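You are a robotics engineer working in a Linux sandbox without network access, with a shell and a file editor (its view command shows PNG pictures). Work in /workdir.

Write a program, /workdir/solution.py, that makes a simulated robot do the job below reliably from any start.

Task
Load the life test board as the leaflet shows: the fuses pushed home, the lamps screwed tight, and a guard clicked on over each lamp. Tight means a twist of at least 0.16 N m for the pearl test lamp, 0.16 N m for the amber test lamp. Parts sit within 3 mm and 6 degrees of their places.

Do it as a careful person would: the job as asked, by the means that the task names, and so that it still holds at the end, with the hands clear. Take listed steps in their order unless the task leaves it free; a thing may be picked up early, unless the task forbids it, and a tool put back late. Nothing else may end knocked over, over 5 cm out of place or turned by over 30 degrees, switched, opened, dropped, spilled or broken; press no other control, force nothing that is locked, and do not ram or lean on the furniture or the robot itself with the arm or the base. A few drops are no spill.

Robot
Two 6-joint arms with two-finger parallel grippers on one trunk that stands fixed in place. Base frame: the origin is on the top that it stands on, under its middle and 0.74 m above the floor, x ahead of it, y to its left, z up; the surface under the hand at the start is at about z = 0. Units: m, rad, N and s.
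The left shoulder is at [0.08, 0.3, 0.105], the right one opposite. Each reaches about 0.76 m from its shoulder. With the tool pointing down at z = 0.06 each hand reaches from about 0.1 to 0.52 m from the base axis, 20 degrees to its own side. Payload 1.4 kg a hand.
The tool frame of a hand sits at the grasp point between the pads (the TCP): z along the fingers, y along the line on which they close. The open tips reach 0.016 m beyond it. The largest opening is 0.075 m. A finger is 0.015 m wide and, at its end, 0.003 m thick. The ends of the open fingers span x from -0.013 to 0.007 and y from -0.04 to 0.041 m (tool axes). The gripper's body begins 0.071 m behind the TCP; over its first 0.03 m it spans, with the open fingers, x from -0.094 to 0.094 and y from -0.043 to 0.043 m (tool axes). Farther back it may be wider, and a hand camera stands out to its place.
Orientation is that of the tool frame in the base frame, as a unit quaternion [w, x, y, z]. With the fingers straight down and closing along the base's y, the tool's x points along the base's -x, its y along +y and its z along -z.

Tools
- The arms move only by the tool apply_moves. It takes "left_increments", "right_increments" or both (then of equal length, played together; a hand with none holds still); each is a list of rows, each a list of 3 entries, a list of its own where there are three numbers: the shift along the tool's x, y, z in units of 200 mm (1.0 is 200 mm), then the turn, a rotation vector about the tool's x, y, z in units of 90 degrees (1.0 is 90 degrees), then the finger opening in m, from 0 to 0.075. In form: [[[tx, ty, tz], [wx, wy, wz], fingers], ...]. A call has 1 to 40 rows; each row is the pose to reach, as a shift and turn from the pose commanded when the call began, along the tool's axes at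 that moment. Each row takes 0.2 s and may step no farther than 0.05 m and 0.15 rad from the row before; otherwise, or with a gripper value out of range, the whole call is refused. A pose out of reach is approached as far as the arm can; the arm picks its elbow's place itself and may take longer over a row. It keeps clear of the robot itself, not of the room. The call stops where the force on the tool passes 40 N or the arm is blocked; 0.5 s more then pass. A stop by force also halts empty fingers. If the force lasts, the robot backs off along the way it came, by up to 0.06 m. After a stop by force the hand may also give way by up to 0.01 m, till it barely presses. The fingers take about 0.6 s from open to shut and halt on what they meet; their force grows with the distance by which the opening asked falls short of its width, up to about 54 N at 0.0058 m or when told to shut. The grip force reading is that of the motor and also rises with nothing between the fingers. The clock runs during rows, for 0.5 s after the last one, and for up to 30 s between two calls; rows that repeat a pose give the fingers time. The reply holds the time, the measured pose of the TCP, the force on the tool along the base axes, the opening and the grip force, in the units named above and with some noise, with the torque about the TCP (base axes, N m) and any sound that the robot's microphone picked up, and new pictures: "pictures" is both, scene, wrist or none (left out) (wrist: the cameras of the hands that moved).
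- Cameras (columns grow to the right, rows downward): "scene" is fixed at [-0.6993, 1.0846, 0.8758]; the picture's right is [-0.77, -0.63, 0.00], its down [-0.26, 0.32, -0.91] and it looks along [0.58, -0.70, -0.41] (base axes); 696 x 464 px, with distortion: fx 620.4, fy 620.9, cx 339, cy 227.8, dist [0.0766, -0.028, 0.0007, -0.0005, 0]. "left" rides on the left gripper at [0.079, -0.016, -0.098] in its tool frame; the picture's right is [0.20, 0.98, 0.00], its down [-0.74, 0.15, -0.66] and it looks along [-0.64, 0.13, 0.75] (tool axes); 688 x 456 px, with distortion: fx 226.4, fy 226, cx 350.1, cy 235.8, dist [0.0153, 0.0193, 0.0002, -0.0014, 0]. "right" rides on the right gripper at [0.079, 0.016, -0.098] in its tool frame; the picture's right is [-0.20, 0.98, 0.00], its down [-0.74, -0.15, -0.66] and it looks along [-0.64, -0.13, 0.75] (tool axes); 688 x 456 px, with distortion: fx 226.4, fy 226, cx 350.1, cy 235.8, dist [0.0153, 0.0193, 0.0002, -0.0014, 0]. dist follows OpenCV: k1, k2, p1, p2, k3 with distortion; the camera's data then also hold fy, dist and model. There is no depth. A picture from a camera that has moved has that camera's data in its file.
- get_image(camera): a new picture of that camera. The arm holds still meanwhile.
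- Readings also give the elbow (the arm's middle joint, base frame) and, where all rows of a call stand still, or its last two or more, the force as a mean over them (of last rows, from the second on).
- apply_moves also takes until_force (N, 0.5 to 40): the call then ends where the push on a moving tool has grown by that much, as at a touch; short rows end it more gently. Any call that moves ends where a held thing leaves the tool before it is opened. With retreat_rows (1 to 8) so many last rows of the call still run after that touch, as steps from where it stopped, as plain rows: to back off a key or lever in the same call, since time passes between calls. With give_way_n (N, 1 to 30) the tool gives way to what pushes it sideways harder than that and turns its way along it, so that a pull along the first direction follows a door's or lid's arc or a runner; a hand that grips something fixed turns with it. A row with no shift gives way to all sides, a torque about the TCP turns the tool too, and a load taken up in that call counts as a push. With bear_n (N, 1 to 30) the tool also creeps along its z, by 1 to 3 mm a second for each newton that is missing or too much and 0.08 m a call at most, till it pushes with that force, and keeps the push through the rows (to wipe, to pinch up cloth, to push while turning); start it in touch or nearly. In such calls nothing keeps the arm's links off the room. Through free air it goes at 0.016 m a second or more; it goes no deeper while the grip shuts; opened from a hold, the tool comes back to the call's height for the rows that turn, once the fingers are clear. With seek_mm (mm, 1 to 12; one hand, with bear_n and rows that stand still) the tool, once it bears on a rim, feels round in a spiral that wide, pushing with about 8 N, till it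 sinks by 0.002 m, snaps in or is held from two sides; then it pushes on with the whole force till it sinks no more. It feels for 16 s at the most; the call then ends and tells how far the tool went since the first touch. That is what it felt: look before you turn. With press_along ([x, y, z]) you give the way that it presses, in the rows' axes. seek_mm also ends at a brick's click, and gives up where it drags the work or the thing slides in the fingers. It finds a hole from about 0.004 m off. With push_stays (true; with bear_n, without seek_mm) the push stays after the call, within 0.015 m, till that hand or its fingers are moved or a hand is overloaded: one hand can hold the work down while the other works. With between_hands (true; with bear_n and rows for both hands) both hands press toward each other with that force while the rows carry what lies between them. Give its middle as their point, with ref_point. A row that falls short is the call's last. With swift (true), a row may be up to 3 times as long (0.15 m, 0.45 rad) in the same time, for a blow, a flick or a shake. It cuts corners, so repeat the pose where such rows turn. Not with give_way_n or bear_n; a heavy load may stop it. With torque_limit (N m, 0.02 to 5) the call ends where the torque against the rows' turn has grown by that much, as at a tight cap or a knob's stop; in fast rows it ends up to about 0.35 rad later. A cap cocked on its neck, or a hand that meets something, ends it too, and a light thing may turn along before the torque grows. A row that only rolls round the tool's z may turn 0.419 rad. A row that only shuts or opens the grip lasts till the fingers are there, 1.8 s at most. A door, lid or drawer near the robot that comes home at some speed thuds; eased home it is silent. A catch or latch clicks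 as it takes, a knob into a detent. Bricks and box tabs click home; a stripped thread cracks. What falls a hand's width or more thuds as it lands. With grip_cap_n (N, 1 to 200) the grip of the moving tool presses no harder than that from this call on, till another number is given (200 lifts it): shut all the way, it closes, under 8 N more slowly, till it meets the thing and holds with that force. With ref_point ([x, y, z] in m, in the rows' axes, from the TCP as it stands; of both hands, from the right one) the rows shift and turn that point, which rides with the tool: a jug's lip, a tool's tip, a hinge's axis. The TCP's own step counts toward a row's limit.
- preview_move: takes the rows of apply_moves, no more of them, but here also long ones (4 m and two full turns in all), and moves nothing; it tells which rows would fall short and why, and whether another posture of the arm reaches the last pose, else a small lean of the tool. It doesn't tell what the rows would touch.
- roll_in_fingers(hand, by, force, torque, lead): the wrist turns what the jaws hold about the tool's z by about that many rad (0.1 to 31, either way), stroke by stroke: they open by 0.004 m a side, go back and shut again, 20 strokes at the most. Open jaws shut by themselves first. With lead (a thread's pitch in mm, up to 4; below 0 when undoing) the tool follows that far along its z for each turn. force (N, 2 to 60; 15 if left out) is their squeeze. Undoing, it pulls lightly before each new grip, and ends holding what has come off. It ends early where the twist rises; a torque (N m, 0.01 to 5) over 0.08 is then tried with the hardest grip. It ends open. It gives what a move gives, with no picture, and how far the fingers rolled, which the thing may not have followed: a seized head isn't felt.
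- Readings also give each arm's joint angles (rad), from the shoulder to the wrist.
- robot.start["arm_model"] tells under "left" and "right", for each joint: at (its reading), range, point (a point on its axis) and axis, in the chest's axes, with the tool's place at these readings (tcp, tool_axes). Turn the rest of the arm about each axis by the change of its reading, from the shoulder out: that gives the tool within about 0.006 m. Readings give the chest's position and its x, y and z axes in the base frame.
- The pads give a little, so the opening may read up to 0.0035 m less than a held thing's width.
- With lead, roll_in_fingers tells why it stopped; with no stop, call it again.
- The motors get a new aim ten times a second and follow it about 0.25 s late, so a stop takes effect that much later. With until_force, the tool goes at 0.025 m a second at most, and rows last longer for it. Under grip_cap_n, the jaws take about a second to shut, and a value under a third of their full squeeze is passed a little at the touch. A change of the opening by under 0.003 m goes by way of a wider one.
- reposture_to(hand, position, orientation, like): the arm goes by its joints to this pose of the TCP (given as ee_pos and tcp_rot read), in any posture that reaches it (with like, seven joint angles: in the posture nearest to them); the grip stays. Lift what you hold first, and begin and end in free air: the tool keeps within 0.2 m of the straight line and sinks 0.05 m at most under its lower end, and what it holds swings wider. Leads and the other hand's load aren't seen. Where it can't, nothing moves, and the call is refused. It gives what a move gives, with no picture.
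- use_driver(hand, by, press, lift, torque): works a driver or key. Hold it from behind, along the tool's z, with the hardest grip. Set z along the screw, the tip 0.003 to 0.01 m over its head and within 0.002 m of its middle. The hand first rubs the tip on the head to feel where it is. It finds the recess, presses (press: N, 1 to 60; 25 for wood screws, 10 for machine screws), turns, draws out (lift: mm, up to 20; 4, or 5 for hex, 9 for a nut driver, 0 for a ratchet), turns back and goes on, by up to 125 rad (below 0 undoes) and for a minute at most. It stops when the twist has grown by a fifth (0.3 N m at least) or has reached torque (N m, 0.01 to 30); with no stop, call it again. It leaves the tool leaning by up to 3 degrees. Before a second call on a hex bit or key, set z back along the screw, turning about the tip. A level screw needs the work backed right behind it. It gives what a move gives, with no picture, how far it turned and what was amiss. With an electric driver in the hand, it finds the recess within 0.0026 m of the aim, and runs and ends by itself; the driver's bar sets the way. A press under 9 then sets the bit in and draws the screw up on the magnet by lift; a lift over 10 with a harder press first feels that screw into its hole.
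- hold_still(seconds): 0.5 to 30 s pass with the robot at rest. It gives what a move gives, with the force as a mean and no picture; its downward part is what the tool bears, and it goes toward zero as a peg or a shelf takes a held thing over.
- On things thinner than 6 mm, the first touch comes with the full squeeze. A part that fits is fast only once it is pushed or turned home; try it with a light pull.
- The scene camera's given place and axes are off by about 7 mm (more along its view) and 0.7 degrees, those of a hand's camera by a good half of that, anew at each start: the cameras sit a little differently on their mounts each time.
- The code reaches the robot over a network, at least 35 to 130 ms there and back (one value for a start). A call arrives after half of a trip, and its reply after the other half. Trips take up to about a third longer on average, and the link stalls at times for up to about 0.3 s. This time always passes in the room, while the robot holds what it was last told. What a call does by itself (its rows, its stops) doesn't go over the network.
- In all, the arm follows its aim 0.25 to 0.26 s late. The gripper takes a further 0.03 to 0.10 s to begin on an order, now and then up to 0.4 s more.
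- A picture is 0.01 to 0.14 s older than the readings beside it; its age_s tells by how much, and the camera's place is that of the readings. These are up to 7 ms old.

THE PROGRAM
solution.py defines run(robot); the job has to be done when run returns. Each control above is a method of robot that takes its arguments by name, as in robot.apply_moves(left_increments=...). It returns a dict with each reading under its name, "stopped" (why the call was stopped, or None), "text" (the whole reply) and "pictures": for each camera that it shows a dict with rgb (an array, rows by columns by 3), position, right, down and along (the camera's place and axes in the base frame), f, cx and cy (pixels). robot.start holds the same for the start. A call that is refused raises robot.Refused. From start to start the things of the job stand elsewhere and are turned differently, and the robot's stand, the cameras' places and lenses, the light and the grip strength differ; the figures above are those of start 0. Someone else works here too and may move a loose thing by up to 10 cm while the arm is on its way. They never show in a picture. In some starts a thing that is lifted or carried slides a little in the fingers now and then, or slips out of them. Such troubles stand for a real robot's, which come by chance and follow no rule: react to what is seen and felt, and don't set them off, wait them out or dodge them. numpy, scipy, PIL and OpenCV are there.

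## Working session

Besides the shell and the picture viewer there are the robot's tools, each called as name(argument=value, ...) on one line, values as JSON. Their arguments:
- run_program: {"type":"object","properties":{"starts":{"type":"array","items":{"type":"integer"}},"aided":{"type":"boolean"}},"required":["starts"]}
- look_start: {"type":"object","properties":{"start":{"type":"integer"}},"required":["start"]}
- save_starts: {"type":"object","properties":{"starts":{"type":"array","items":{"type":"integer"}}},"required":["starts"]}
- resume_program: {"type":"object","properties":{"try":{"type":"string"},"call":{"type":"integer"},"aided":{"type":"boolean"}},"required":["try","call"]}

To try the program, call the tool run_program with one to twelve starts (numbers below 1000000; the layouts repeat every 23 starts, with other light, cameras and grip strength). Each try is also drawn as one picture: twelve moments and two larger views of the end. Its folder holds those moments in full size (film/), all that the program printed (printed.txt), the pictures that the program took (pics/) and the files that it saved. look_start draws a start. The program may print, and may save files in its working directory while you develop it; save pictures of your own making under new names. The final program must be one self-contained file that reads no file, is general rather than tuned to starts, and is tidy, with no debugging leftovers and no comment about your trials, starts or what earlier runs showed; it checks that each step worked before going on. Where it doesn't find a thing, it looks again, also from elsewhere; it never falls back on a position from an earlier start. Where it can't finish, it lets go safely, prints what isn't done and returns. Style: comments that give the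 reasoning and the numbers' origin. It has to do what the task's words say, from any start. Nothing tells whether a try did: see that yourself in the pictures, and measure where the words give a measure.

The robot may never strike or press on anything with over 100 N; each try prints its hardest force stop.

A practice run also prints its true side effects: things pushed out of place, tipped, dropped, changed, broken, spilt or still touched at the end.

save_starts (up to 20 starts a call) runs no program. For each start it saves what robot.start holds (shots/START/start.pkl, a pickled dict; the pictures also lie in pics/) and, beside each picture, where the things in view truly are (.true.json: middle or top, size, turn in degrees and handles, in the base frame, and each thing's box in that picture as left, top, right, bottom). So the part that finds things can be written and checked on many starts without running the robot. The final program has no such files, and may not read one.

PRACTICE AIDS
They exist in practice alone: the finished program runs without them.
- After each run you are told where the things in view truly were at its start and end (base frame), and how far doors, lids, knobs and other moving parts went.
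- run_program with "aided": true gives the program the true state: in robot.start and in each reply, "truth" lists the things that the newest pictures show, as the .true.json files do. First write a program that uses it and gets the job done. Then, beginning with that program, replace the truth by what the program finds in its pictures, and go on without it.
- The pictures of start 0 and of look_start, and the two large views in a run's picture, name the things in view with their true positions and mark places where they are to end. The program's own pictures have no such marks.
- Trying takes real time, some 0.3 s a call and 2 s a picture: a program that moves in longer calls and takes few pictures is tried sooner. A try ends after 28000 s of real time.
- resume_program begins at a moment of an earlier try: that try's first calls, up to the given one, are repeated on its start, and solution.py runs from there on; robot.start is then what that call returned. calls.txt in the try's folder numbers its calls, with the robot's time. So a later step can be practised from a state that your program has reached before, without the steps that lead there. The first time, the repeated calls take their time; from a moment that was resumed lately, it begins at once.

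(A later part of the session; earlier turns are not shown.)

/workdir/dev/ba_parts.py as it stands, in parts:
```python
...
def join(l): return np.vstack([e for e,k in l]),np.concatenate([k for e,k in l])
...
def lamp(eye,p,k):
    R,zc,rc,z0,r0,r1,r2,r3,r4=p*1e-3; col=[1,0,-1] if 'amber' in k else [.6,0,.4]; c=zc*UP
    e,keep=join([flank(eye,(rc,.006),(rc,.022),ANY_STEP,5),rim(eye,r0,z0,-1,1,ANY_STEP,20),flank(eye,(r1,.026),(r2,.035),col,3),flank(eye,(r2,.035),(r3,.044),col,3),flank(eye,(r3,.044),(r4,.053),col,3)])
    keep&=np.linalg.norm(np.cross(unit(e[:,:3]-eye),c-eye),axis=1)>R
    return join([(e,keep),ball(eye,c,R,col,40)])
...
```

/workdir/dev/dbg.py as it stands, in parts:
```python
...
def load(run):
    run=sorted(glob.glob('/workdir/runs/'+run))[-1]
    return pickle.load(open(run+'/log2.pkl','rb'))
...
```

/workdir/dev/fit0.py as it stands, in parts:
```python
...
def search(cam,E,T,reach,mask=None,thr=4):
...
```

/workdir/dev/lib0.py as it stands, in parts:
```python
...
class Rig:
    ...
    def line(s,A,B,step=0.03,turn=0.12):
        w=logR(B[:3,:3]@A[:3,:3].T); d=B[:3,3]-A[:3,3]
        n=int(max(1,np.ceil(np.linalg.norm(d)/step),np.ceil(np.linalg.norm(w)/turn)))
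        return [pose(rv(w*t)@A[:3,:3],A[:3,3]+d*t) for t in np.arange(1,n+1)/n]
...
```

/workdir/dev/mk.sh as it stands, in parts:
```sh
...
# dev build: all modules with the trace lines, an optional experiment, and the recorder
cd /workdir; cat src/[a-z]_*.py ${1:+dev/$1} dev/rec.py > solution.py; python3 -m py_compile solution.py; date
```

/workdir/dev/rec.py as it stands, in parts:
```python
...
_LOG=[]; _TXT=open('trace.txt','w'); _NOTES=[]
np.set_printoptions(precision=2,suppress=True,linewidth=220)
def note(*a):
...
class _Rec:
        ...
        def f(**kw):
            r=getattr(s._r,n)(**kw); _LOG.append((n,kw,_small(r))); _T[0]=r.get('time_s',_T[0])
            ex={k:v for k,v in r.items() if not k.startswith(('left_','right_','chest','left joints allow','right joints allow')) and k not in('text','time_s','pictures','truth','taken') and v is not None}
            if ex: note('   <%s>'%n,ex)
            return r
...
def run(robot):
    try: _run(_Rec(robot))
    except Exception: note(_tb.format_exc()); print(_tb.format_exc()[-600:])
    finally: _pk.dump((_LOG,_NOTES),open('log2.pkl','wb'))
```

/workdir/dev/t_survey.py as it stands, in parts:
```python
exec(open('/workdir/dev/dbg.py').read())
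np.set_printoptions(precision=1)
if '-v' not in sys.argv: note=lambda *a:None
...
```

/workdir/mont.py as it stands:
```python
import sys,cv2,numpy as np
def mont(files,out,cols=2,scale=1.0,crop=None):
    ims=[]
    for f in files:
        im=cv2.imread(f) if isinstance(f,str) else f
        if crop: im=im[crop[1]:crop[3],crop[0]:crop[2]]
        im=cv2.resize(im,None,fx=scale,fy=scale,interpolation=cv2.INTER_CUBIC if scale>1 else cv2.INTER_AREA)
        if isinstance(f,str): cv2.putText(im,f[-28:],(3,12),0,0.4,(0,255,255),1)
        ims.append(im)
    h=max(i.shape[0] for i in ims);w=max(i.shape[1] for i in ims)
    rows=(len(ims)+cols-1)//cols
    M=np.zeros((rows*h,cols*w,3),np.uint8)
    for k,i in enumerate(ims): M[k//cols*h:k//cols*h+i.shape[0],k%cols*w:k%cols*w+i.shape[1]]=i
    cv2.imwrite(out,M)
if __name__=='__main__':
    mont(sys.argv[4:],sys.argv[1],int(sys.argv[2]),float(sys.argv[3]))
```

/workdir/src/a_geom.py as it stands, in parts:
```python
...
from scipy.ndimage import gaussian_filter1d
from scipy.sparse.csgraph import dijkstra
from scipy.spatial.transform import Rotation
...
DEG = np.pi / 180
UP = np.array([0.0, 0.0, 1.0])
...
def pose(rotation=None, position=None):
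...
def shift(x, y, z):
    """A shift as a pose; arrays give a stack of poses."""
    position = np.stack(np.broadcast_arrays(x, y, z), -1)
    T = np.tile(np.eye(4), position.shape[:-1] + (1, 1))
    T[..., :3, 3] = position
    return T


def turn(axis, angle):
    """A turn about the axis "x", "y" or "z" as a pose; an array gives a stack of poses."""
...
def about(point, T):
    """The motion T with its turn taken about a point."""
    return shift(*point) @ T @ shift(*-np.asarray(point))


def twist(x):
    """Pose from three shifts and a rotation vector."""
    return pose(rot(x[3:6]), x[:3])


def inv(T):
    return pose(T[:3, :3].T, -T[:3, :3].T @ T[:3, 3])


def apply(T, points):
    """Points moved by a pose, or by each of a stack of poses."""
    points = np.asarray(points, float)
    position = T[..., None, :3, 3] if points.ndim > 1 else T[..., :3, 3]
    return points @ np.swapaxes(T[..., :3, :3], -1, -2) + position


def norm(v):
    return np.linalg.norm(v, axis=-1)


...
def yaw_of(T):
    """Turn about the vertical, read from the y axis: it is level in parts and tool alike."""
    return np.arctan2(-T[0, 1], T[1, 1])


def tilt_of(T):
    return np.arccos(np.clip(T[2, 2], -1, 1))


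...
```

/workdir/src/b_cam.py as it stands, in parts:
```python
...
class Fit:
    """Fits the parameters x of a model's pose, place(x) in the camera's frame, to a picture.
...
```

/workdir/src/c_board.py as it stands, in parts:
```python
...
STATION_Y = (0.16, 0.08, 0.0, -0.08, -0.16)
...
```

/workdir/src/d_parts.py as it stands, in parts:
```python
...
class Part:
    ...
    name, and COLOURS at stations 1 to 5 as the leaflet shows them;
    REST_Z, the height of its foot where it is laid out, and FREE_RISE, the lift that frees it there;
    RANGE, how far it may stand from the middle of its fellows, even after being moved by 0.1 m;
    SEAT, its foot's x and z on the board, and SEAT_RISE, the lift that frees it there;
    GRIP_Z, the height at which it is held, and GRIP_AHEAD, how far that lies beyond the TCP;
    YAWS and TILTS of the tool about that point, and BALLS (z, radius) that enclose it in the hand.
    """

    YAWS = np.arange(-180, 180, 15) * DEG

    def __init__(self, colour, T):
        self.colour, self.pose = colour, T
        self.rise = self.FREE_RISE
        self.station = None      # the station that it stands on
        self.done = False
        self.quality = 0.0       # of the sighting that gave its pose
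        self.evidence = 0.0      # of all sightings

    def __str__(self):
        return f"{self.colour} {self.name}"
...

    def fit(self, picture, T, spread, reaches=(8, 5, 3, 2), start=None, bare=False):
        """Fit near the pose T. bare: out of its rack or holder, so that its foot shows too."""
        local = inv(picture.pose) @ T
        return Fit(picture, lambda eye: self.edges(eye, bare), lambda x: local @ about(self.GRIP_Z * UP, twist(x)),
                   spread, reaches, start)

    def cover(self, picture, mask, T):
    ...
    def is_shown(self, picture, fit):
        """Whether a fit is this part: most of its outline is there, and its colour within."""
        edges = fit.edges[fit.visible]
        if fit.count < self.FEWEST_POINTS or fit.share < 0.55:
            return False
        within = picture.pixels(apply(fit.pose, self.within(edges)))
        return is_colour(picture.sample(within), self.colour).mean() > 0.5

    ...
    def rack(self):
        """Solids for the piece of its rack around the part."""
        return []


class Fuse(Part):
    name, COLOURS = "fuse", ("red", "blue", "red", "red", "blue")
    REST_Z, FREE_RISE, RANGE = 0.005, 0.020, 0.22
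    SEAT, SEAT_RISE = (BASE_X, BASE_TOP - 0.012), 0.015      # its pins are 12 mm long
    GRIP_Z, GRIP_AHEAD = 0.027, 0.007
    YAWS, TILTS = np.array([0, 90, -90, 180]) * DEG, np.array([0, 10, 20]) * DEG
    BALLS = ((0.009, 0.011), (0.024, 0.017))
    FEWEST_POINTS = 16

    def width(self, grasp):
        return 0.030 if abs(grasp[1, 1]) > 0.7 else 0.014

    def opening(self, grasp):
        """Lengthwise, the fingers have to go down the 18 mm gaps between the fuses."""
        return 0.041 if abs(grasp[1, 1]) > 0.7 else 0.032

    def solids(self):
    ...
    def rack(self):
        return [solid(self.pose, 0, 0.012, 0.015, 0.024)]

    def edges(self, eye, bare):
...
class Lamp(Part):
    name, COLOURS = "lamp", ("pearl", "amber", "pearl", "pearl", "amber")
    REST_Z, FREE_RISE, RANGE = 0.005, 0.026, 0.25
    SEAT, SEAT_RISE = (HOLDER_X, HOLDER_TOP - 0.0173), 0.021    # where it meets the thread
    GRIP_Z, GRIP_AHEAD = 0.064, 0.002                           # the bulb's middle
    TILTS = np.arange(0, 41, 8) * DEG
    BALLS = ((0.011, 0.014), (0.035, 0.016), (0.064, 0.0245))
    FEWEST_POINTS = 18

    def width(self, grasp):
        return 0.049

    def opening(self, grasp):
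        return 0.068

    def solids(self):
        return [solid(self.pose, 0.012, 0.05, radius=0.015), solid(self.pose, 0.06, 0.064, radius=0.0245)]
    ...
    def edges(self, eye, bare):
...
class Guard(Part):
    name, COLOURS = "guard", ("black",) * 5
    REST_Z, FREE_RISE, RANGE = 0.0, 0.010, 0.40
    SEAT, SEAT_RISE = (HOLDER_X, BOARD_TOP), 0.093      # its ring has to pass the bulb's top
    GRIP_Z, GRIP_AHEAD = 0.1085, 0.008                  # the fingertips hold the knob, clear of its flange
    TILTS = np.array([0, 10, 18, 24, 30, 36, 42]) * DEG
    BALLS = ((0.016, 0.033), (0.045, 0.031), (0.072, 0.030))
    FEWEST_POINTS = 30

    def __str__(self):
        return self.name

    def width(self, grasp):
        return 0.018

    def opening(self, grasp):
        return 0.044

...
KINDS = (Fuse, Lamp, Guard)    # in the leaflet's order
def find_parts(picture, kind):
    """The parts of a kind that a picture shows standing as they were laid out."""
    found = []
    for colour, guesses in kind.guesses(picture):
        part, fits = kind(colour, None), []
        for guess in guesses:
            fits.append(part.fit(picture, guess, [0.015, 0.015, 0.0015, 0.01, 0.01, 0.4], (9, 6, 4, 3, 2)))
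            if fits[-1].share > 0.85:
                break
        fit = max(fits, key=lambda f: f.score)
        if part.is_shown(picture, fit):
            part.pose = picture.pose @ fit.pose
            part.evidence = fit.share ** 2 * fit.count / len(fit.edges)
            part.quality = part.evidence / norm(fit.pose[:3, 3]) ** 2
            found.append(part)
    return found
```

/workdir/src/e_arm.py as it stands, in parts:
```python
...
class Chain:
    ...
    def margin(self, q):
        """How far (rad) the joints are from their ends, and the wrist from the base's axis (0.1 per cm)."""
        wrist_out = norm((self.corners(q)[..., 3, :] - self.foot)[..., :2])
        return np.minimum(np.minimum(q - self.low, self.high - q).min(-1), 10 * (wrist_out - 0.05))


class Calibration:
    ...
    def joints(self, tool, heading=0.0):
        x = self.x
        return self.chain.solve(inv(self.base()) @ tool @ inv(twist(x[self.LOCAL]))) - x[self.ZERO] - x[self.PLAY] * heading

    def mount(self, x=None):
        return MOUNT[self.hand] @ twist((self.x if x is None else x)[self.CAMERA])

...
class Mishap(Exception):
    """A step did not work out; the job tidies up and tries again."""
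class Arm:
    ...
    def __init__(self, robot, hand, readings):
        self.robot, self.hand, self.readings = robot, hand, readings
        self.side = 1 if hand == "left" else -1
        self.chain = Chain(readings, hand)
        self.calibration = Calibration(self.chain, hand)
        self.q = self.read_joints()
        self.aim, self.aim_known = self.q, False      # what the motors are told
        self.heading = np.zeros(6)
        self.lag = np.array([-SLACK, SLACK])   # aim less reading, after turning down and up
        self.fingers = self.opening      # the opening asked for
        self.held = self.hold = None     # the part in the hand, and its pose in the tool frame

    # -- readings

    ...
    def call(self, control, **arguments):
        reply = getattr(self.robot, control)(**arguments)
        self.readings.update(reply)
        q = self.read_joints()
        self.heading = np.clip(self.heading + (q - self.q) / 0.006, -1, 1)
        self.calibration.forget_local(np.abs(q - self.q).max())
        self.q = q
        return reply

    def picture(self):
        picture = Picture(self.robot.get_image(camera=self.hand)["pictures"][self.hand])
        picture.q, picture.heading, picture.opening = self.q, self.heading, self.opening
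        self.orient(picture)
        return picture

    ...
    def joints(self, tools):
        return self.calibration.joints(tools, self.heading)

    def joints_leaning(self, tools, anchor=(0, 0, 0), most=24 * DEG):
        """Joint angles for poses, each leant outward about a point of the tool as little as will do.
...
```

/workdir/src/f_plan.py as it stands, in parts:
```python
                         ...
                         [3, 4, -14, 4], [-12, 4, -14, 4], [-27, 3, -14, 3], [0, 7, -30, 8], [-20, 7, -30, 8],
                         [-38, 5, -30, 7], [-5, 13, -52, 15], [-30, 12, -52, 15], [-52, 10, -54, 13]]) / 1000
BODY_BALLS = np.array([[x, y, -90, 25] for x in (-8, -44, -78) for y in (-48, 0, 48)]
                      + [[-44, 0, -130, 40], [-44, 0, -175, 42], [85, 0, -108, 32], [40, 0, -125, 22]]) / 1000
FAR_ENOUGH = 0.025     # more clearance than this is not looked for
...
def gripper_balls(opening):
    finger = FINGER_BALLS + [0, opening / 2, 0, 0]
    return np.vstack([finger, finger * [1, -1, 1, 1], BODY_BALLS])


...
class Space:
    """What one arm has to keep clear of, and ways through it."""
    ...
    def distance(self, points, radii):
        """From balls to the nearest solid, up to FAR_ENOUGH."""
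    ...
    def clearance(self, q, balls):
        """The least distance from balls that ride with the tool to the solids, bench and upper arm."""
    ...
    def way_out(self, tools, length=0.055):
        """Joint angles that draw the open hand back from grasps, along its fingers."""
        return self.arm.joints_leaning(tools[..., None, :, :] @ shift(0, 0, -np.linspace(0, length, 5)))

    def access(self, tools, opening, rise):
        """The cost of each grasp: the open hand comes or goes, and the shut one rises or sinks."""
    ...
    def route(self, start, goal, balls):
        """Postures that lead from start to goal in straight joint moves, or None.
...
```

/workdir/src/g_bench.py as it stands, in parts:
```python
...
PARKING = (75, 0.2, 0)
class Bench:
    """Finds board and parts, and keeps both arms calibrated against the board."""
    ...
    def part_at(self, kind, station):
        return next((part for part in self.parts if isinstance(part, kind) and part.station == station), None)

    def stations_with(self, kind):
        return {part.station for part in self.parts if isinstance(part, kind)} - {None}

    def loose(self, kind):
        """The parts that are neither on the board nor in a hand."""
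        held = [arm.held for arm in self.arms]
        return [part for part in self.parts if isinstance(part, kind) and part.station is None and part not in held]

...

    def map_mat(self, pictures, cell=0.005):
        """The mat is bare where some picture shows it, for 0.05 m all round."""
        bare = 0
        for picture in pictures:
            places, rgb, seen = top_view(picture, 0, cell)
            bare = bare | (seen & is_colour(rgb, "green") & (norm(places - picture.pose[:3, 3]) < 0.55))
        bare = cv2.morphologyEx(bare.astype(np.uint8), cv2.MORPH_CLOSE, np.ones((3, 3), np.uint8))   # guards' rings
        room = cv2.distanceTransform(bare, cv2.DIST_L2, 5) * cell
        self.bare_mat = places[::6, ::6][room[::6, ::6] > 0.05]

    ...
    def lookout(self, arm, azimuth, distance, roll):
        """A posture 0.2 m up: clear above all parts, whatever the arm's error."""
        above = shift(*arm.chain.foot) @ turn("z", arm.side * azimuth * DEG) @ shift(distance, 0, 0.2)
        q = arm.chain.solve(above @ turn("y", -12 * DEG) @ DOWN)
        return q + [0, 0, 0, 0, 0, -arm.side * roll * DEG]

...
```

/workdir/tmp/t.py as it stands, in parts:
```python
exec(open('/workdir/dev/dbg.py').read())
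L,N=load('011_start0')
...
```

```bash
cd /workdir && python3 - <<'E'
s=open('src/d_parts.py').read()
s=s.replace('''    YAWS = np.arange(-180, 180, 15) * DEG
''','''    YAWS = np.arange(-180, 180, 15) * DEG
    ROUND = True       # so that it may stand turned any way
    SQUEEZE = 40       # N
''',1)
s=s.replace('''    def fit(self, picture, T, spread, reaches=(8, 5, 3, 2), start=None, bare=False):
        """Fit near the pose T. bare: out of its rack or holder, so that its foot shows too."""
        local = inv(picture.pose) @ T
        return Fit(picture, lambda eye: self.edges(eye, bare), lambda x: local @ about(self.GRIP_Z * UP, twist(x)),
                   spread, reaches, start)
''','''    def fit(self, picture, T, spread, reaches=(8, 5, 3, 2)):
        """Fit the part as it stands near the pose T."""
        local = inv(picture.pose) @ T
        return Fit(picture, lambda eye: self.edges(eye, False), lambda x: local @ about(self.GRIP_Z * UP, twist(x)),
                   spread, reaches)

    def upright(self, T):
        """The pose of a standing part that has its grip point where T has it."""
        return shift(*apply(T, self.GRIP_Z * UP) - self.GRIP_Z * UP) @ turn("z", 0 if self.ROUND else yaw_of(T))
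''')
s=s.replace('''            part.pose = picture.pose @ fit.pose
''','''            part.pose = part.upright(picture.pose @ fit.pose)
''')
s=s.replace('''    FEWEST_POINTS = 16
''','''    FEWEST_POINTS, ROUND = 16, False
    CATCH, PUSH = 0.008, 18
''').replace('''    FEWEST_POINTS = 18
''','''    FEWEST_POINTS, SQUEEZE = 18, 25
    CATCH, PUSH = 0.004, 0
''').replace('''    FEWEST_POINTS = 30
''','''    FEWEST_POINTS = 30
    CATCH, PUSH = 0.008, 10
''')
open('src/d_parts.py','w').write(s)

s=open('src/e_arm.py').read()
s=s.replace('''        self.held = self.hold = None     # the part in the hand, and its pose in the tool frame
''','''        self.held = self.hold = None     # the part in the hand, and its pose in the tool frame
        self.clicks = 0                  # how often something was heard to snap in
''')
s=s.replace('''        self.readings.update(reply)
''','''        self.readings.update(reply)
        self.clicks += any(word in str(reply.get("heard")) for word in ("snap", "click"))
''')
open('src/e_arm.py','w').write(s)

s=open('src/g_bench.py').read()
s=s.replace('''    def map_mat(self''','''    def locate(self, part, picture, height_spread=0.0015):
        """Measure a standing part from close by; tells whether it is there."""
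        fit = part.fit(picture, part.pose, [0.005, 0.005, height_spread, 0.01, 0.01, 0.1], (10, 6, 4, 3, 2))
        note("   locate", part, fit.count, round(fit.share, 2), fit.x[:3] * 1e3, fit.x[3:] / DEG, truth(self, part, picture.pose @ fit.pose))  #D
        shown = part.is_shown(picture, fit)
        if shown:
            part.pose = part.upright(picture.pose @ fit.pose)
        return shown

    def measure_hold(self, arm, picture):
        """Measure how the part lies in the hand; tells whether it is there.

        Between the pads it can only slide along them or swing about the line on which they close.
        """
        part, camera = arm.held, inv(arm.calibration.mount())
        centre = apply(arm.hold, part.GRIP_Z * UP)

        def fit_with(spread, reaches, start=None):
            return Fit(picture, lambda eye: part.edges(eye, True), lambda x: camera @ about(centre, twist(x)) @ arm.hold,
                       spread, reaches, start)

        fit = fit_with([0.001, 0.0005, 0.001, 0.02, 0.03, 0.015], (5, 3, 2))
        if fit.share < 0.8:
            slid = max((fit_with([0.006, 0.0007, 0.006, 0.04, 0.25, 0.03], (10, 7, 4, 3, 2), [x, 0, z, 0, swing, 0])
                        for x, z in ((0, 0), (0, 0.007), (0.006, 0.003), (-0.006, 0.003))
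                        for swing in (0, 0.2, -0.2)), key=lambda f: f.score)
            note("   slid?", fit.count, round(fit.share, 2), round(fit.score, 1), "|", slid.count, round(slid.share, 2), round(slid.score, 1))  #D
            if slid.score > fit.score + 3:
                fit = slid
        note("   hold", part, fit.count, round(fit.share, 2), fit.x[:3] * 1e3, fit.x[3:] / DEG, truth(self, part, picture.pose @ fit.pose))  #D
        shown = part.is_shown(picture, fit)
        if shown:
            arm.hold = inv(camera) @ fit.pose
        return shown

    def map_mat(self''')
open('src/g_bench.py','w').write(s)

s=open('dev/rec.py').read()
s=s.replace('''_T=[0]
''','''_T=[0]
def truth(bench,part,T):
    tr=[t for t in _LOG[-1][2].get('truth') or [] if t['name'].endswith(part.name)]
    if not tr: return ''
    W=shift(.3,round(bench.board[1,3]*20)/20,0)@inv(bench.board)@T
    c=apply(W,[0,0,{'fuse':.018,'lamp':.044,'guard':.057}[part.name]])
    t=min(tr,key=lambda t:norm(c-t['centre']))
    return 'TRUE %s err %s tilt %d/%.1f yaw %d/%.1f'%(t['centre'],((c-t['centre'])*1e3).round(1),t['tilt'],tilt_of(W)/DEG,t['yaw']+90,yaw_of(W)/DEG)
''')
s=s.replace("precision=2","precision=1")
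open('dev/rec.py','w').write(s)
open('dev/dbg.py','a').write("def truth(*a): return ''\n")
E
cat > src/h_job.py <<'E'
# ---------------------------------------------------------------- who takes what

RELAY_COST = 8.0     # of setting a part down on the way, in the units of Space.access


class Spot:
    """Where a part stands or is to stand: its pose, the lift that frees it, the station if it is one."""

    def __init__(self, T, rise, station=None):
        self.pose, self.rise, self.station = T, rise, station


def grasp_costs(space, part, spot):
    """The part's grasps (tilts by yaws), and what each costs with the part at the spot."""
    grasps = part.grasp(part.YAWS, part.TILTS[:, None])
    openings = np.array([part.opening(grasp) for grasp in grasps[0]])
    costs = np.zeros(grasps.shape[:2]) + (part.TILTS[:, None] / 0.6) ** 2
    for opening in set(openings):
        costs[:, openings == opening] += space.access(spot.pose @ grasps[:, openings == opening], opening, spot.rise)
    return costs


def best_leg(part, take, put):
    """The cheapest (cost, arm, grasp) between two spots, given each arm's grasp costs at both."""
    legs = []
    for arm in take:
        total = take[arm] + (put[arm].min(1, keepdims=True) if part.ROUND else put[arm])
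        i, j = np.unravel_index(total.argmin(), total.shape)
        legs.append((total[i, j], arm, part.grasp(part.YAWS[j], part.TILTS[i])))
    return min(legs, key=lambda leg: leg[0])


def relay_spots(bench, kind, station):
    """Guards can wait on the mat; fuses and lamps stand only in a free place of the board."""
    if kind is not Guard:
        return [Spot(bench.seat(kind, other), kind.SEAT_RISE, other) for other in range(len(STATION_Y))
                if other != station and bench.part_at(kind, other) is None]
    middle = (bench.arms[0].foot + bench.arms[1].foot) / 2 + [0.15, 0, 0]
    places = sorted(bench.bare_mat, key=lambda place: norm((place - middle) * [1, 2, 0]))
    space = bench.space(bench.arms[0])
    return [Spot(shift(*place), kind.FREE_RISE) for place in places
            if space.distance(place[None] + 0.01 * UP, np.array([0.03]))[0] >= FAR_ENOUGH][:12]


def plan_transfer(bench, kind, station, parts):
    """The next leg (arm, part, grasp, spot) of the cheapest way to bring one of the parts to the station."""
    def costs(part, spot):
        return {arm: grasp_costs(bench.space(arm, part), part, spot) for arm in bench.arms}

    seat = Spot(bench.seat(kind, station), kind.SEAT_RISE, station)
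    ends = [(part, costs(part, part), costs(part, seat)) for part in parts]
    plans = [(*best_leg(part, take, put), part, seat) for part, take, put in ends]
    if min(plan[0] for plan in plans) > RELAY_COST + 6:
        for spot in relay_spots(bench, kind, station):
            between = costs(kind(None, None), spot)
            for part, take, put in ends:
                cost, arm, grasp = best_leg(part, take, between)
                plans.append((cost + best_leg(part, between, put)[0] + RELAY_COST, arm, grasp, part, spot))
    cost, arm, grasp, part, spot = min(plans, key=lambda plan: plan[0] + 3 * plan[3].mishaps)
    if np.isinf(cost):
        raise Mishap(f"no hand can bring a {part} to station {station + 1}")
    note("PLAN", station + 1, arm.hand, part, part.pose[:2, 3] * 1e3, "yaw %d tilt %d" % (round(yaw_of(grasp) / DEG), round(180 - tilt_of(grasp) / DEG)), "to", spot.station, spot.pose[:2, 3] * 1e3, "cost %.1f" % cost)  #D
    return arm, part, grasp, spot


def plan_strokes(bench, lamp):
    """The arm that can turn a lamp farthest with upright fingers, and the yaws of that stroke."""
    yaws = np.arange(270, -271, -7.5) * DEG      # a right-hand thread goes in clockwise
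    strokes = []
    for arm in bench.arms:
        low = shift(0, 0, -lamp.THREAD) @ bench.seat(Lamp, lamp.station)
        able = bench.space(arm, lamp).access(low @ lamp.grasp(yaws, 0), lamp.opening(None), lamp.THREAD) < 6
        runs = np.split(np.arange(len(yaws)), np.flatnonzero(np.diff(able)) + 1)
        strokes += [(arm, yaws[run]) for run in runs if able[run[0]] and len(run) > 3]
    if not strokes:
        raise Mishap(f"no hand can turn the lamp at station {lamp.station + 1}")
    return max(strokes, key=lambda stroke: len(stroke[1]))


E
sed -i 's/        self.done = False$/        self.done = False\n        self.mishaps = 0/' src/d_parts.py
sed -i 's/^    TILTS = np.arange(0, 41, 8) \* DEG/    THREAD, LEAD = 0.009, 0.0036 \/ (2 * np.pi)                 # how far it screws in, and per rad\n&/' src/d_parts.py
cat > dev/t_plan.py <<'E'
exec(open('/workdir/dev/dbg.py').read())
np.set_printoptions(precision=0)
LAY=pickle.load(open('/workdir/dev/layouts.pkl','rb'))
out=[]
note=lambda *a:None
def make(k):
    class R: start=pickle.load(open('/workdir/shots/%d/start.pkl'%k,'rb'))
    b=Bench(R); T=LAY[k]
    for t in T:
        for kind in KINDS:
            if t['name'].endswith(kind.name):
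                p=kind('black' if kind is Guard else t['name'].split()[0],shift(*t['centre'][:2],kind.REST_Z)@turn('z',0 if kind.ROUND else (t['yaw']+90)*DEG)); b.parts.append(p); b.racks+=p.rack()
    known={0:-.2,3:-.2,8:-.2,9:-.2,1:-.1,18:-.1,5:0,4:.1,7:.1,13:.1,20:.1,6:.15,11:.15,22:.15,15:.2,2:.3}
    y=np.mean([p.pose[1,3] for p in b.loose(Fuse)])-.04
    Y=known.get(k,min([-.2,-.1,0,.1,.15,.2,.3],key=lambda v:abs(v-y)))
    b.board=shift(.3,Y,0); b.bare_mat=np.array([[x,y,0] for x in np.arange(.06,.4,.03) for y in np.arange(-.8,.8,.03)])
    return b,Y
def balls(part,hold,opening): return np.vstack([gripper_balls(opening),[np.r_[apply(hold,z*UP),r] for z,r in part.BALLS]])
if __name__=='__main__':
  for k in map(int,sys.argv[1:]):
    b,Y=make(k); t0=time.time(); print('layout',k,Y)
    for a in b.arms: a.q=b.lookout(a,*PARKING)
    for kind in KINDS:
        home=np.mean([p.pose[:3,3] for p in b.loose(kind)],0); line=[]
        for st in sorted(range(5),key=lambda s:-norm(b.seat(kind,s)[:3,3]-home)):
            txt='%d:'%(st+1)
            try:
                while b.part_at(kind,st) is None:
                    parts=[p for p in b.parts if p.colour==kind.COLOURS[st] and not p.done]
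                    if not parts: raise Mishap('none')
                    c=[]; note=lambda *a:c.append(a[-1][5:])
                    arm,part,grasp,spot=plan_transfer(b,kind,st,parts)
                    sp=b.space(arm); r1=sp.route(arm.q,sp.way_out(part.pose@grasp)[-1],gripper_balls(part.opening(grasp)))
                    sp=b.space(arm,part); tools=spot.pose@turn('z',part.YAWS if part.ROUND else np.zeros(1))@grasp
                    tool=tools[sp.access(tools,part.opening(grasp),spot.rise).argmin()]
                    r2=sp.route(arm.joints(shift(0,0,part.rise)@part.pose@grasp),arm.joints_leaning(shift(0,0,spot.rise+.012)@tool,inv(grasp)[:3,3]),balls(part,inv(grasp),part.width(grasp)))
                    txt+='%s y%d t%d c%s r%s%s%s '%(arm.hand[0],round(yaw_of(grasp)/DEG),round(180-tilt_of(grasp)/DEG),c[-1],'X' if r1 is None else len(r1),'X' if r2 is None else len(r2),'' if spot.station==st else ' via %s'%(spot.pose[:2,3]*100 if spot.station is None else spot.station+1))
                    part.pose,part.rise,part.station=spot.pose,spot.rise,spot.station; arm.q=sp.way_out(tool)[-1]
                    o=b.arms[arm is b.arms[0]]; o.q=b.lookout(o,*PARKING)
                part=b.part_at(kind,st); part.done=True
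                if kind is Lamp:
                    arm,yaws=plan_strokes(b,part); txt+='S%s%d'%(arm.hand[0],round((yaws[0]-yaws[-1])/DEG)); part.pose=shift(0,0,-.009)@part.pose
            except Mishap as e: txt+='FAIL '+str(e)[:20]
            line.append(txt)
        print('  ',' | '.join(line))
    print('   %.0fs'%(time.time()-t0))
E
export OMP_NUM_THREADS=1; python3 dev/t_plan.py 0 4 2
```

```text
layout 0 -0.2
   5:r y0 t0 c5.9 r13  | 4:r y0 t0 c6.0 r13  | 1:r y90 t0 c7.0 r13  | 3:r y0 t0 c6.5 r13  | 2:r y0 t0 c6.8 r13 
   1:r y-30 t8 c2.4 r23 Sr240 | 2:r y-30 t8 c1.7 r23 Sr240 | 3:r y-45 t8 c2.2 r13 Sr240 | 4:r y-30 t8 c2.6 r13 Sr247 | 5:r y-30 t8 c1.8 r13 Sr240
   5:r y75 t18 c2.5 r14  | 4:r y75 t18 c2.8 r13  | 3:r y60 t18 c3.0 r13  | 2:r y75 t30 c4.5 r13  | 1:l y-30 t30 c4.3 r13 
   3s
layout 4 0.1
   1:l y0 t0 c6.4 r13  | 2:l y0 t0 c6.4 r13  | 5:r y90 t0 c7.2 r13  | 3:l y-90 t0 c7.0 r13  | 4:r y90 t0 c7.4 r13 
   1:r y0 t8 c12.4 r23 via 4 l y-45 t8 c1.9 r13 Sl240 | 2:r y15 t32 c4.8 r13 Sl240 | 3:r y15 t24 c4.0 r23 Sl240 | 4:r y15 t16 c3.4 r13 Sl240 | 5:r y15 t8 c2.2 r12 Sr232
   5:l y45 t30 c3.6 r14  | 4:l y45 t24 c2.6 r14  | 3:l y15 t18 c2.3 r13  | 2:l y-45 t18 c2.3 r13  | 1:l y15 t18 c2.3 r13 
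   3s
layout 2 0.3
   5:l y0 t0 c6.3 r13  | 1:l y0 t0 c6.1 r13  | 4:l y0 t0 c5.9 r13  | 2:l y90 t0 c7.0 r13  | 3:l y90 t0 c6.9 r13 
   1:l y-60 t16 c3.1 r13 Sl240 | 2:l y-30 t8 c1.9 r13 Sl240 | 3:l y-45 t24 c3.5 r13 Sl240 | 4:FAIL none | 5:l y-45 t8 c2.3 r13 Sl240
   5:l y75 t18 c2.1 r13  | 4:l y60 t18 c2.2 r13  | 3:l y90 t18 c2.4 r13  | 2:l y60 t18 c2.8 r13  | 1:l y30 t18 c3.1 r13 
   3s
```

```bash
cd /workdir && sed -i 's/return \[solid(self.pose, 0, 0.012, 0.015, 0.024)\]/return [solid(self.pose, 0, 0.009, 0.015, 0.024)]/' src/d_parts.py; export OMP_NUM_THREADS=1; python3 dev/t_plan.py $(seq 0 22) > tmp/plan.txt; python3 - <<'E'
import re
for l in open('/workdir/tmp/plan.txt'):
    if l.startswith('layout'): print('\n'+l.strip(),end=' ')
    for x in l.split('|'):
        m=re.search(r'c(\d+\.\d)',x); s=re.search(r'S[lr](\d+)',x)
        if ('FAIL' in x and 'none' not in x) or 'X' in x or 'via' in x or (m and float(m[1])>7.5) or (s and int(s[1])<200): print('|',x.strip(),end=' ')
E
```

```text
layout 0 -0.2 
layout 1 -0.1 | 1:l y15 t10 c11.5 r13 via [ 9. 13.] l y-60 t24 c2.3 r13 
layout 2 0.3 
layout 3 -0.2 
layout 4 0.1 | 1:r y0 t8 c12.4 r23 via 4 l y-45 t8 c1.9 r13 Sl240 
layout 5 0 
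layout 6 0.15 
layout 7 0.1 | 2:l y0 t0 c8.6 r23 | 3:FAIL no hand can bring a | 1:r y0 t8 c12.5 r13 via 4 l y-45 t8 c1.9 r13 Sl240 
layout 8 -0.2 
layout 9 -0.2 | 2:r y90 t20 c8.4 r13 
layout 10 -0.2 
layout 11 0.15 
layout 12 -0.1 | 1:FAIL no hand can bring a | 1:r y-60 t16 c9.0 r23 FAIL no hand can turn the 
layout 13 0.1 | 1:r y0 t8 c12.2 r22 via 4 l y-45 t8 c1.9 r13 Sl240 | 1:l y-45 t10 c10.8 r13 via [ 6. 13.] l y-75 t18 c1.6 r13 
layout 14 0 | 5:FAIL no hand can bring a 
layout 15 0.2 
layout 16 0.1 | 1:r y0 t8 c12.2 r12 via 4 l y-45 t8 c1.9 r13 Sl240 
layout 17 -0.1 
layout 18 -0.1 
layout 19 -0.2 | 1:l y-45 t10 c12.5 r13 via [12.  4.] r y90 t24 c3.0 r13 
layout 20 0.1 | 2:FAIL no hand can bring a 
layout 21 0.15 
layout 22 0.15 
```

```bash
cd /workdir && cat > tmp/d1.py <<'E'
__name__='x'
exec(open('/workdir/dev/t_plan.py').read())
np.set_printoptions(precision=3)
for k in (7,20,14):
    b,Y=make(k); print(k,Y)
    for p in b.loose(Fuse):
        c={a.hand:grasp_costs(b.space(a,p),p,p) for a in b.arms}
        print(p,p.pose[:2,3],round(yaw_of(p.pose)/DEG),{h:v.min(0).round(1).tolist() for h,v in c.items()})
        if min(v.min() for v in c.values())>5:
          for a in b.arms:
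            q=a.joints(p.pose@p.grasp(p.YAWS,p.TILTS[:,None])); sp=b.space(a,p)
            print(a.hand,a.chain.margin(q).ravel(),sp.clearance(q,gripper_balls(.03)).ravel())
            q=sp.way_out(p.pose@p.grasp(p.YAWS,p.TILTS[:,None]))
            print('  out',a.chain.margin(q).min(-1).ravel(),sp.clearance(q,gripper_balls(.03)).min(-1).ravel())
print(a.chain.low/DEG,a.chain.high/DEG,a.chain.wrist,a.chain.foot)
E
python3 tmp/d1.py; python3 mont.py tmp/m.png 3 0.6 $(for k in 10 12 14 16 17 19 21 7 20; do echo shots/$k/pics/*scene.png; done)
```

```text
7 0.1
red fuse [0.154 0.121] -19 {'left': [2.1, inf, 1.1, inf], 'right': [4.0, 2.7, inf, 3.8]}
blue fuse [0.123 0.03 ] -19 {'left': [5.7, inf, 4.1, inf], 'right': [6.5, 1.5, inf, 4.2]}
red fuse [0.138 0.076] -19 {'left': [2.3, inf, 1.2, inf], 'right': [3.6, 1.8, inf, 3.4]}
red fuse [ 0.107 -0.015] -19 {'left': [inf, inf, inf, inf], 'right': [inf, 5.9, inf, 4.0]}
blue fuse [0.17  0.167] -19 {'left': [1.6, 1.9, 1.1, inf], 'right': [7.1, 3.2, inf, 5.6]}
20 0.1
red fuse [0.164 0.221] 3 {'left': [2.3, inf, 0.9, inf], 'right': [inf, inf, inf, inf]}
blue fuse [0.169 0.125] 3 {'left': [2.1, inf, 1.0, 3.0], 'right': [3.9, 2.8, inf, 4.1]}
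red fuse [0.167 0.173] 3 {'left': [1.9, inf, 0.9, 3.5], 'right': [5.1, 3.8, inf, inf]}
red fuse [0.172 0.077] 3 {'left': [2.3, inf, 1.2, 3.0], 'right': [3.2, 1.9, inf, 3.8]}
blue fuse [0.162 0.268] 3 {'left': [inf, inf, inf, inf], 'right': [inf, inf, inf, inf]}
left [ 0.455  0.314  0.406 -0.509  0.456  0.23   0.392 -0.688  0.385 -0.057  0.35  -0.796] [-0.028 -0.02  -0.006 -0.034 -0.032 -0.015 -0.015 -0.017 -0.034 -0.008 -0.021 -0.001]
  out [ 0.219  0.096  0.174 -0.509  0.238  0.054  0.155 -0.723  0.222 -0.191  0.091 -0.833] [-0.028 -0.02  -0.006 -0.048 -0.032 -0.015 -0.015 -0.037 -0.034 -0.051 -0.021 -0.035]
right [-0.4   -0.4   -0.834 -0.4   -0.4   -0.4   -0.851 -0.4   -0.4   -0.4   -0.873 -0.4  ] [-0.003 -0.012 -0.012 -0.033 -0.003 -0.03  -0.022 -0.023 -0.011 -0.041 -0.018 -0.011]
  out [-0.284 -0.4   -0.834  0.03   0.031  0.042 -0.855 -0.002  0.041  0.038 -0.879 -0.4  ] [-0.026 -0.012 -0.013 -0.064 -0.025 -0.047 -0.023 -0.049 -0.041 -0.043 -0.022 -0.033]
14 0
red fuse [0.169 0.072] 8 {'left': [2.8, inf, 1.2, 3.3], 'right': [3.4, 1.9, inf, 4.2]}
blue fuse [ 0.182 -0.024] 8 {'left': [3.3, inf, 1.6, 3.7], 'right': [2.8, 1.4, inf, 4.6]}
red fuse [0.175 0.024] 8 {'left': [2.6, inf, 1.4, 3.0], 'right': [2.7, 1.6, inf, 3.5]}
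red fuse [ 0.188 -0.071] 8 {'left': [3.6, inf, 1.9, 3.9], 'right': [2.6, 1.3, inf, inf]}
blue fuse [0.163 0.119] 8 {'left': [2.5, inf, 1.0, 3.1], 'right': [4.1, 2.5, inf, 4.4]}
[-147.999  -88.013   22.918  -74.234  -87.999 -118.005] [173.001 117.987 161.25  101.766  88.001 117.995] [-0.044 -0.    -0.166] [ 0.06 -0.3   0.  ]
```

View /workdir/tmp/m.png

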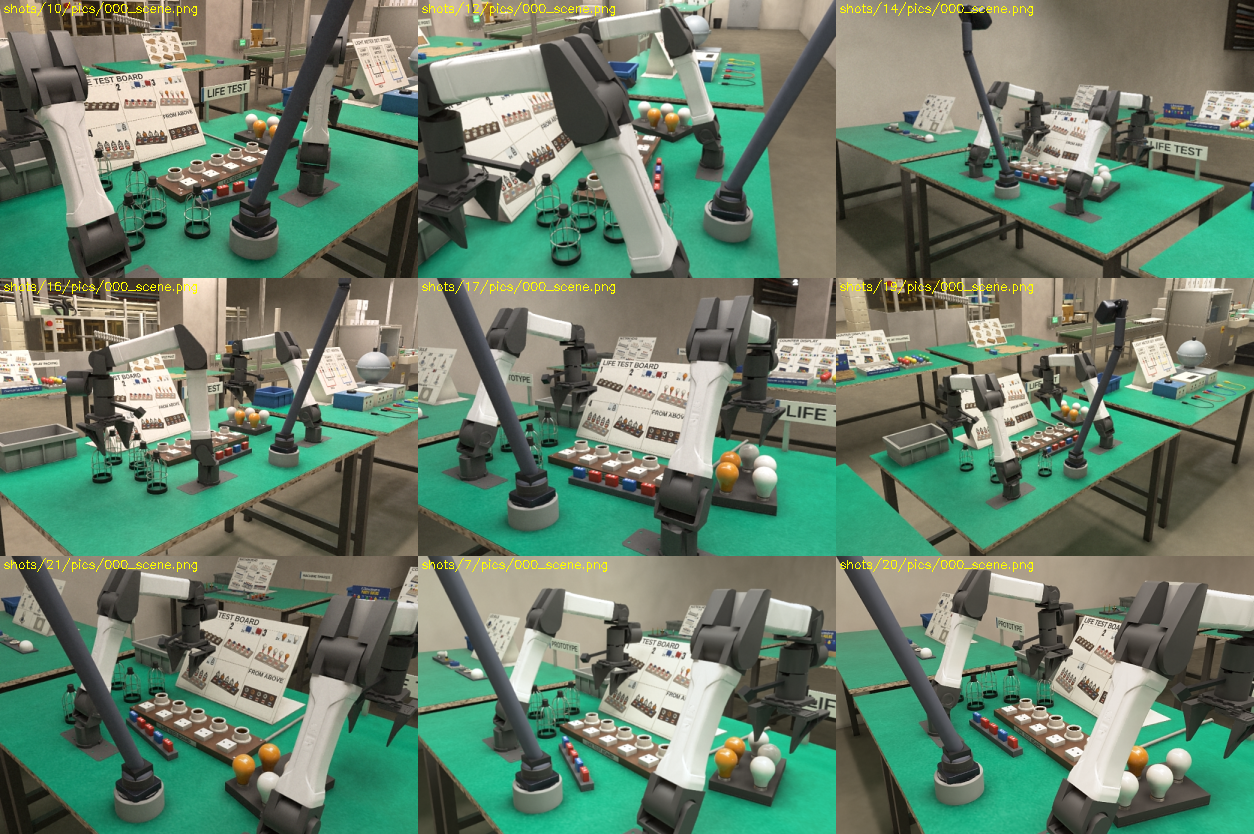

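```bash
cd /workdir && python3 - <<'E'
s=open('src/f_plan.py').read()
s=s.replace('''[-52, 10, -54, 13]]) / 1000
BODY_BALLS = np.array([[x, y, -90, 25] for x in (-8, -44, -78) for y in (-48, 0, 48)]''','''[-52, 10, -54, 13],
                         [-10, 12, -80, 18], [-44, 12, -80, 18], [-72, 10, -80, 16]]) / 1000
BODY_BALLS = np.array([[x, y, -90, 25] for x in (-8, -44, -76) for y in (-24, 24)]''')
open('src/f_plan.py','w').write(s)
s=open('src/d_parts.py').read()
s=s.replace("np.array([0, 10, 20]) * DEG","np.array([0, 10, 20, -10]) * DEG")
open('src/d_parts.py','w').write(s)
s=open('src/a_geom.py').read()
s=s.replace("from scipy.sparse","from scipy.optimize import linear_sum_assignment\nfrom scipy.sparse")
open('src/a_geom.py','w').write(s)
s=open('src/h_job.py').read()
a=s.index('def plan_transfer'); b=s.index('def plan_strokes')
s=s[:a]+'''def plan_transfer(bench, kind, station, parts):
    """The next leg (arm, part, grasp, spot) of the cheapest way to bring one of the parts to the station.

    It counts in what the other parts will cost, so that none is left for a station out of its reach.
    """
    def costs(part, spot):
        return {arm: grasp_costs(bench.space(arm, part), part, spot) for arm in bench.arms}

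    def seat(number):
        return Spot(bench.seat(kind, number), kind.SEAT_RISE, number)

    sample = kind(kind.COLOURS[station], None)
    takes, puts = [costs(part, part) for part in parts], [costs(part, seat(station)) for part in parts]
    others = [costs(sample, seat(other)) for other, colour in enumerate(kind.COLOURS)
              if colour == sample.colour and other != station and not bench.is_done(kind, other)]
    later = np.array([[min(best_leg(sample, take, put)[0], 2.5 * RELAY_COST) for put in others] for take in takes])
    extras = []
    for i, part in enumerate(parts):
        rest = np.delete(later, i, 0)
        extras.append(0.8 * rest[linear_sum_assignment(rest)].sum() + 3 * part.mishaps - RELAY_COST * part.waiting)
    plans = []
    for part, take, put, extra in zip(parts, takes, puts, extras):
        cost, arm, grasp = best_leg(part, take, put)
        plans.append((cost + extra, cost, arm, part, grasp, seat(station)))
    if min(plans, key=lambda plan: plan[0])[1] > RELAY_COST + 6:
        for spot in relay_spots(bench, kind, station):
            between = costs(sample, spot)
            for part, take, put, extra in zip(parts, takes, puts, extras):
                cost, arm, grasp = best_leg(part, take, between)
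                cost += best_leg(part, between, put)[0] + RELAY_COST
                plans.append((cost + extra, cost, arm, part, grasp, spot))
    _, cost, arm, part, grasp, spot = min(plans, key=lambda plan: plan[0])
    if np.isinf(cost):
        raise Mishap(f"no hand can bring a {part} to station {station + 1}")
    note("PLAN", station + 1, arm.hand, part, part.pose[:2, 3] * 1e3, "yaw %d tilt %d" % (round(yaw_of(grasp) / DEG), round(180 - tilt_of(grasp) / DEG)), "to", spot.station, spot.pose[:2, 3] * 1e3, "cost %.1f" % cost)  #D
    return arm, part, grasp, spot


'''+s[b:]
open('src/h_job.py','w').write(s)
s=open('src/g_bench.py').read()
s=s.replace('''    def stations_with(''','''    def is_done(self, kind, station):
        part = self.part_at(kind, station)
        return part is not None and part.done

    def stations_with(''')
open('src/g_bench.py','w').write(s)
s=open('src/d_parts.py').read()
s=s.replace("        self.mishaps = 0\n","        self.waiting = False     # set down on the way to its station\n        self.mishaps = 0\n")
open('src/d_parts.py','w').write(s)
s=open('dev/t_plan.py').read()
s=s.replace("spot.station; arm.q","spot.station; part.waiting=spot.station!=st; arm.q").replace("known={","known={12:-.2,")
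open('dev/t_plan.py','w').write(s)
E
cat > tmp/sp.py <<'E'
import re
for l in open('/workdir/tmp/plan.txt'):
    if l.startswith('layout'): print('\n'+l.strip(),end=' ')
    for x in l.split('|'):
        m=re.search(r'c(\d+\.\d)',x); s=re.search(r'S[lr](\d+)',x)
        if ('FAIL' in x and 'none' not in x) or 'X' in x or 'via' in x or (m and float(m[1])>6) or (s and int(s[1])<200): print('|',x.strip(),end=' ')
E
export OMP_NUM_THREADS=1; python3 dev/t_plan.py $(seq 0 22) > tmp/plan.txt; python3 tmp/sp.py
```

```text
layout 0 -0.2 
layout 1 -0.1 | 1:l y15 t10 c11.5 r13 via [ 9. 13.] l y-60 t24 c2.3 r13 
layout 2 0.3 
layout 3 -0.2 
layout 4 0.1 | 1:r y0 t8 c12.4 r23 via 4 l y-45 t8 c1.9 r13 Sl240 
layout 5 0 
layout 6 0.15 
layout 7 0.1 | 1:r y0 t8 c12.5 r13 via 4 l y-45 t8 c1.9 r13 Sl240 
layout 8 -0.2 
layout 9 -0.2 
layout 10 -0.2 
layout 11 0.15 
layout 12 -0.2 
layout 13 0.1 | 1:r y0 t8 c12.2 r22 via 4 l y-45 t8 c1.9 r13 Sl240 | 1:l y-45 t10 c10.8 r13 via [ 6. 13.] l y-75 t18 c1.6 r13 
layout 14 0 | 5:FAIL no hand can bring a | 5:l y15 t42 c6.1 r13 
layout 15 0.2 
layout 16 0.1 | 1:r y0 t8 c12.2 r12 via 4 l y-45 t8 c1.9 r13 Sl240 
layout 17 -0.1 | 4:r y75 t42 c6.3 r13 
layout 18 -0.1 
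layout 19 -0.2 | 2:r y105 t42 c6.7 r13 
layout 20 0.1 
layout 21 0.15 
layout 22 0.15 
```

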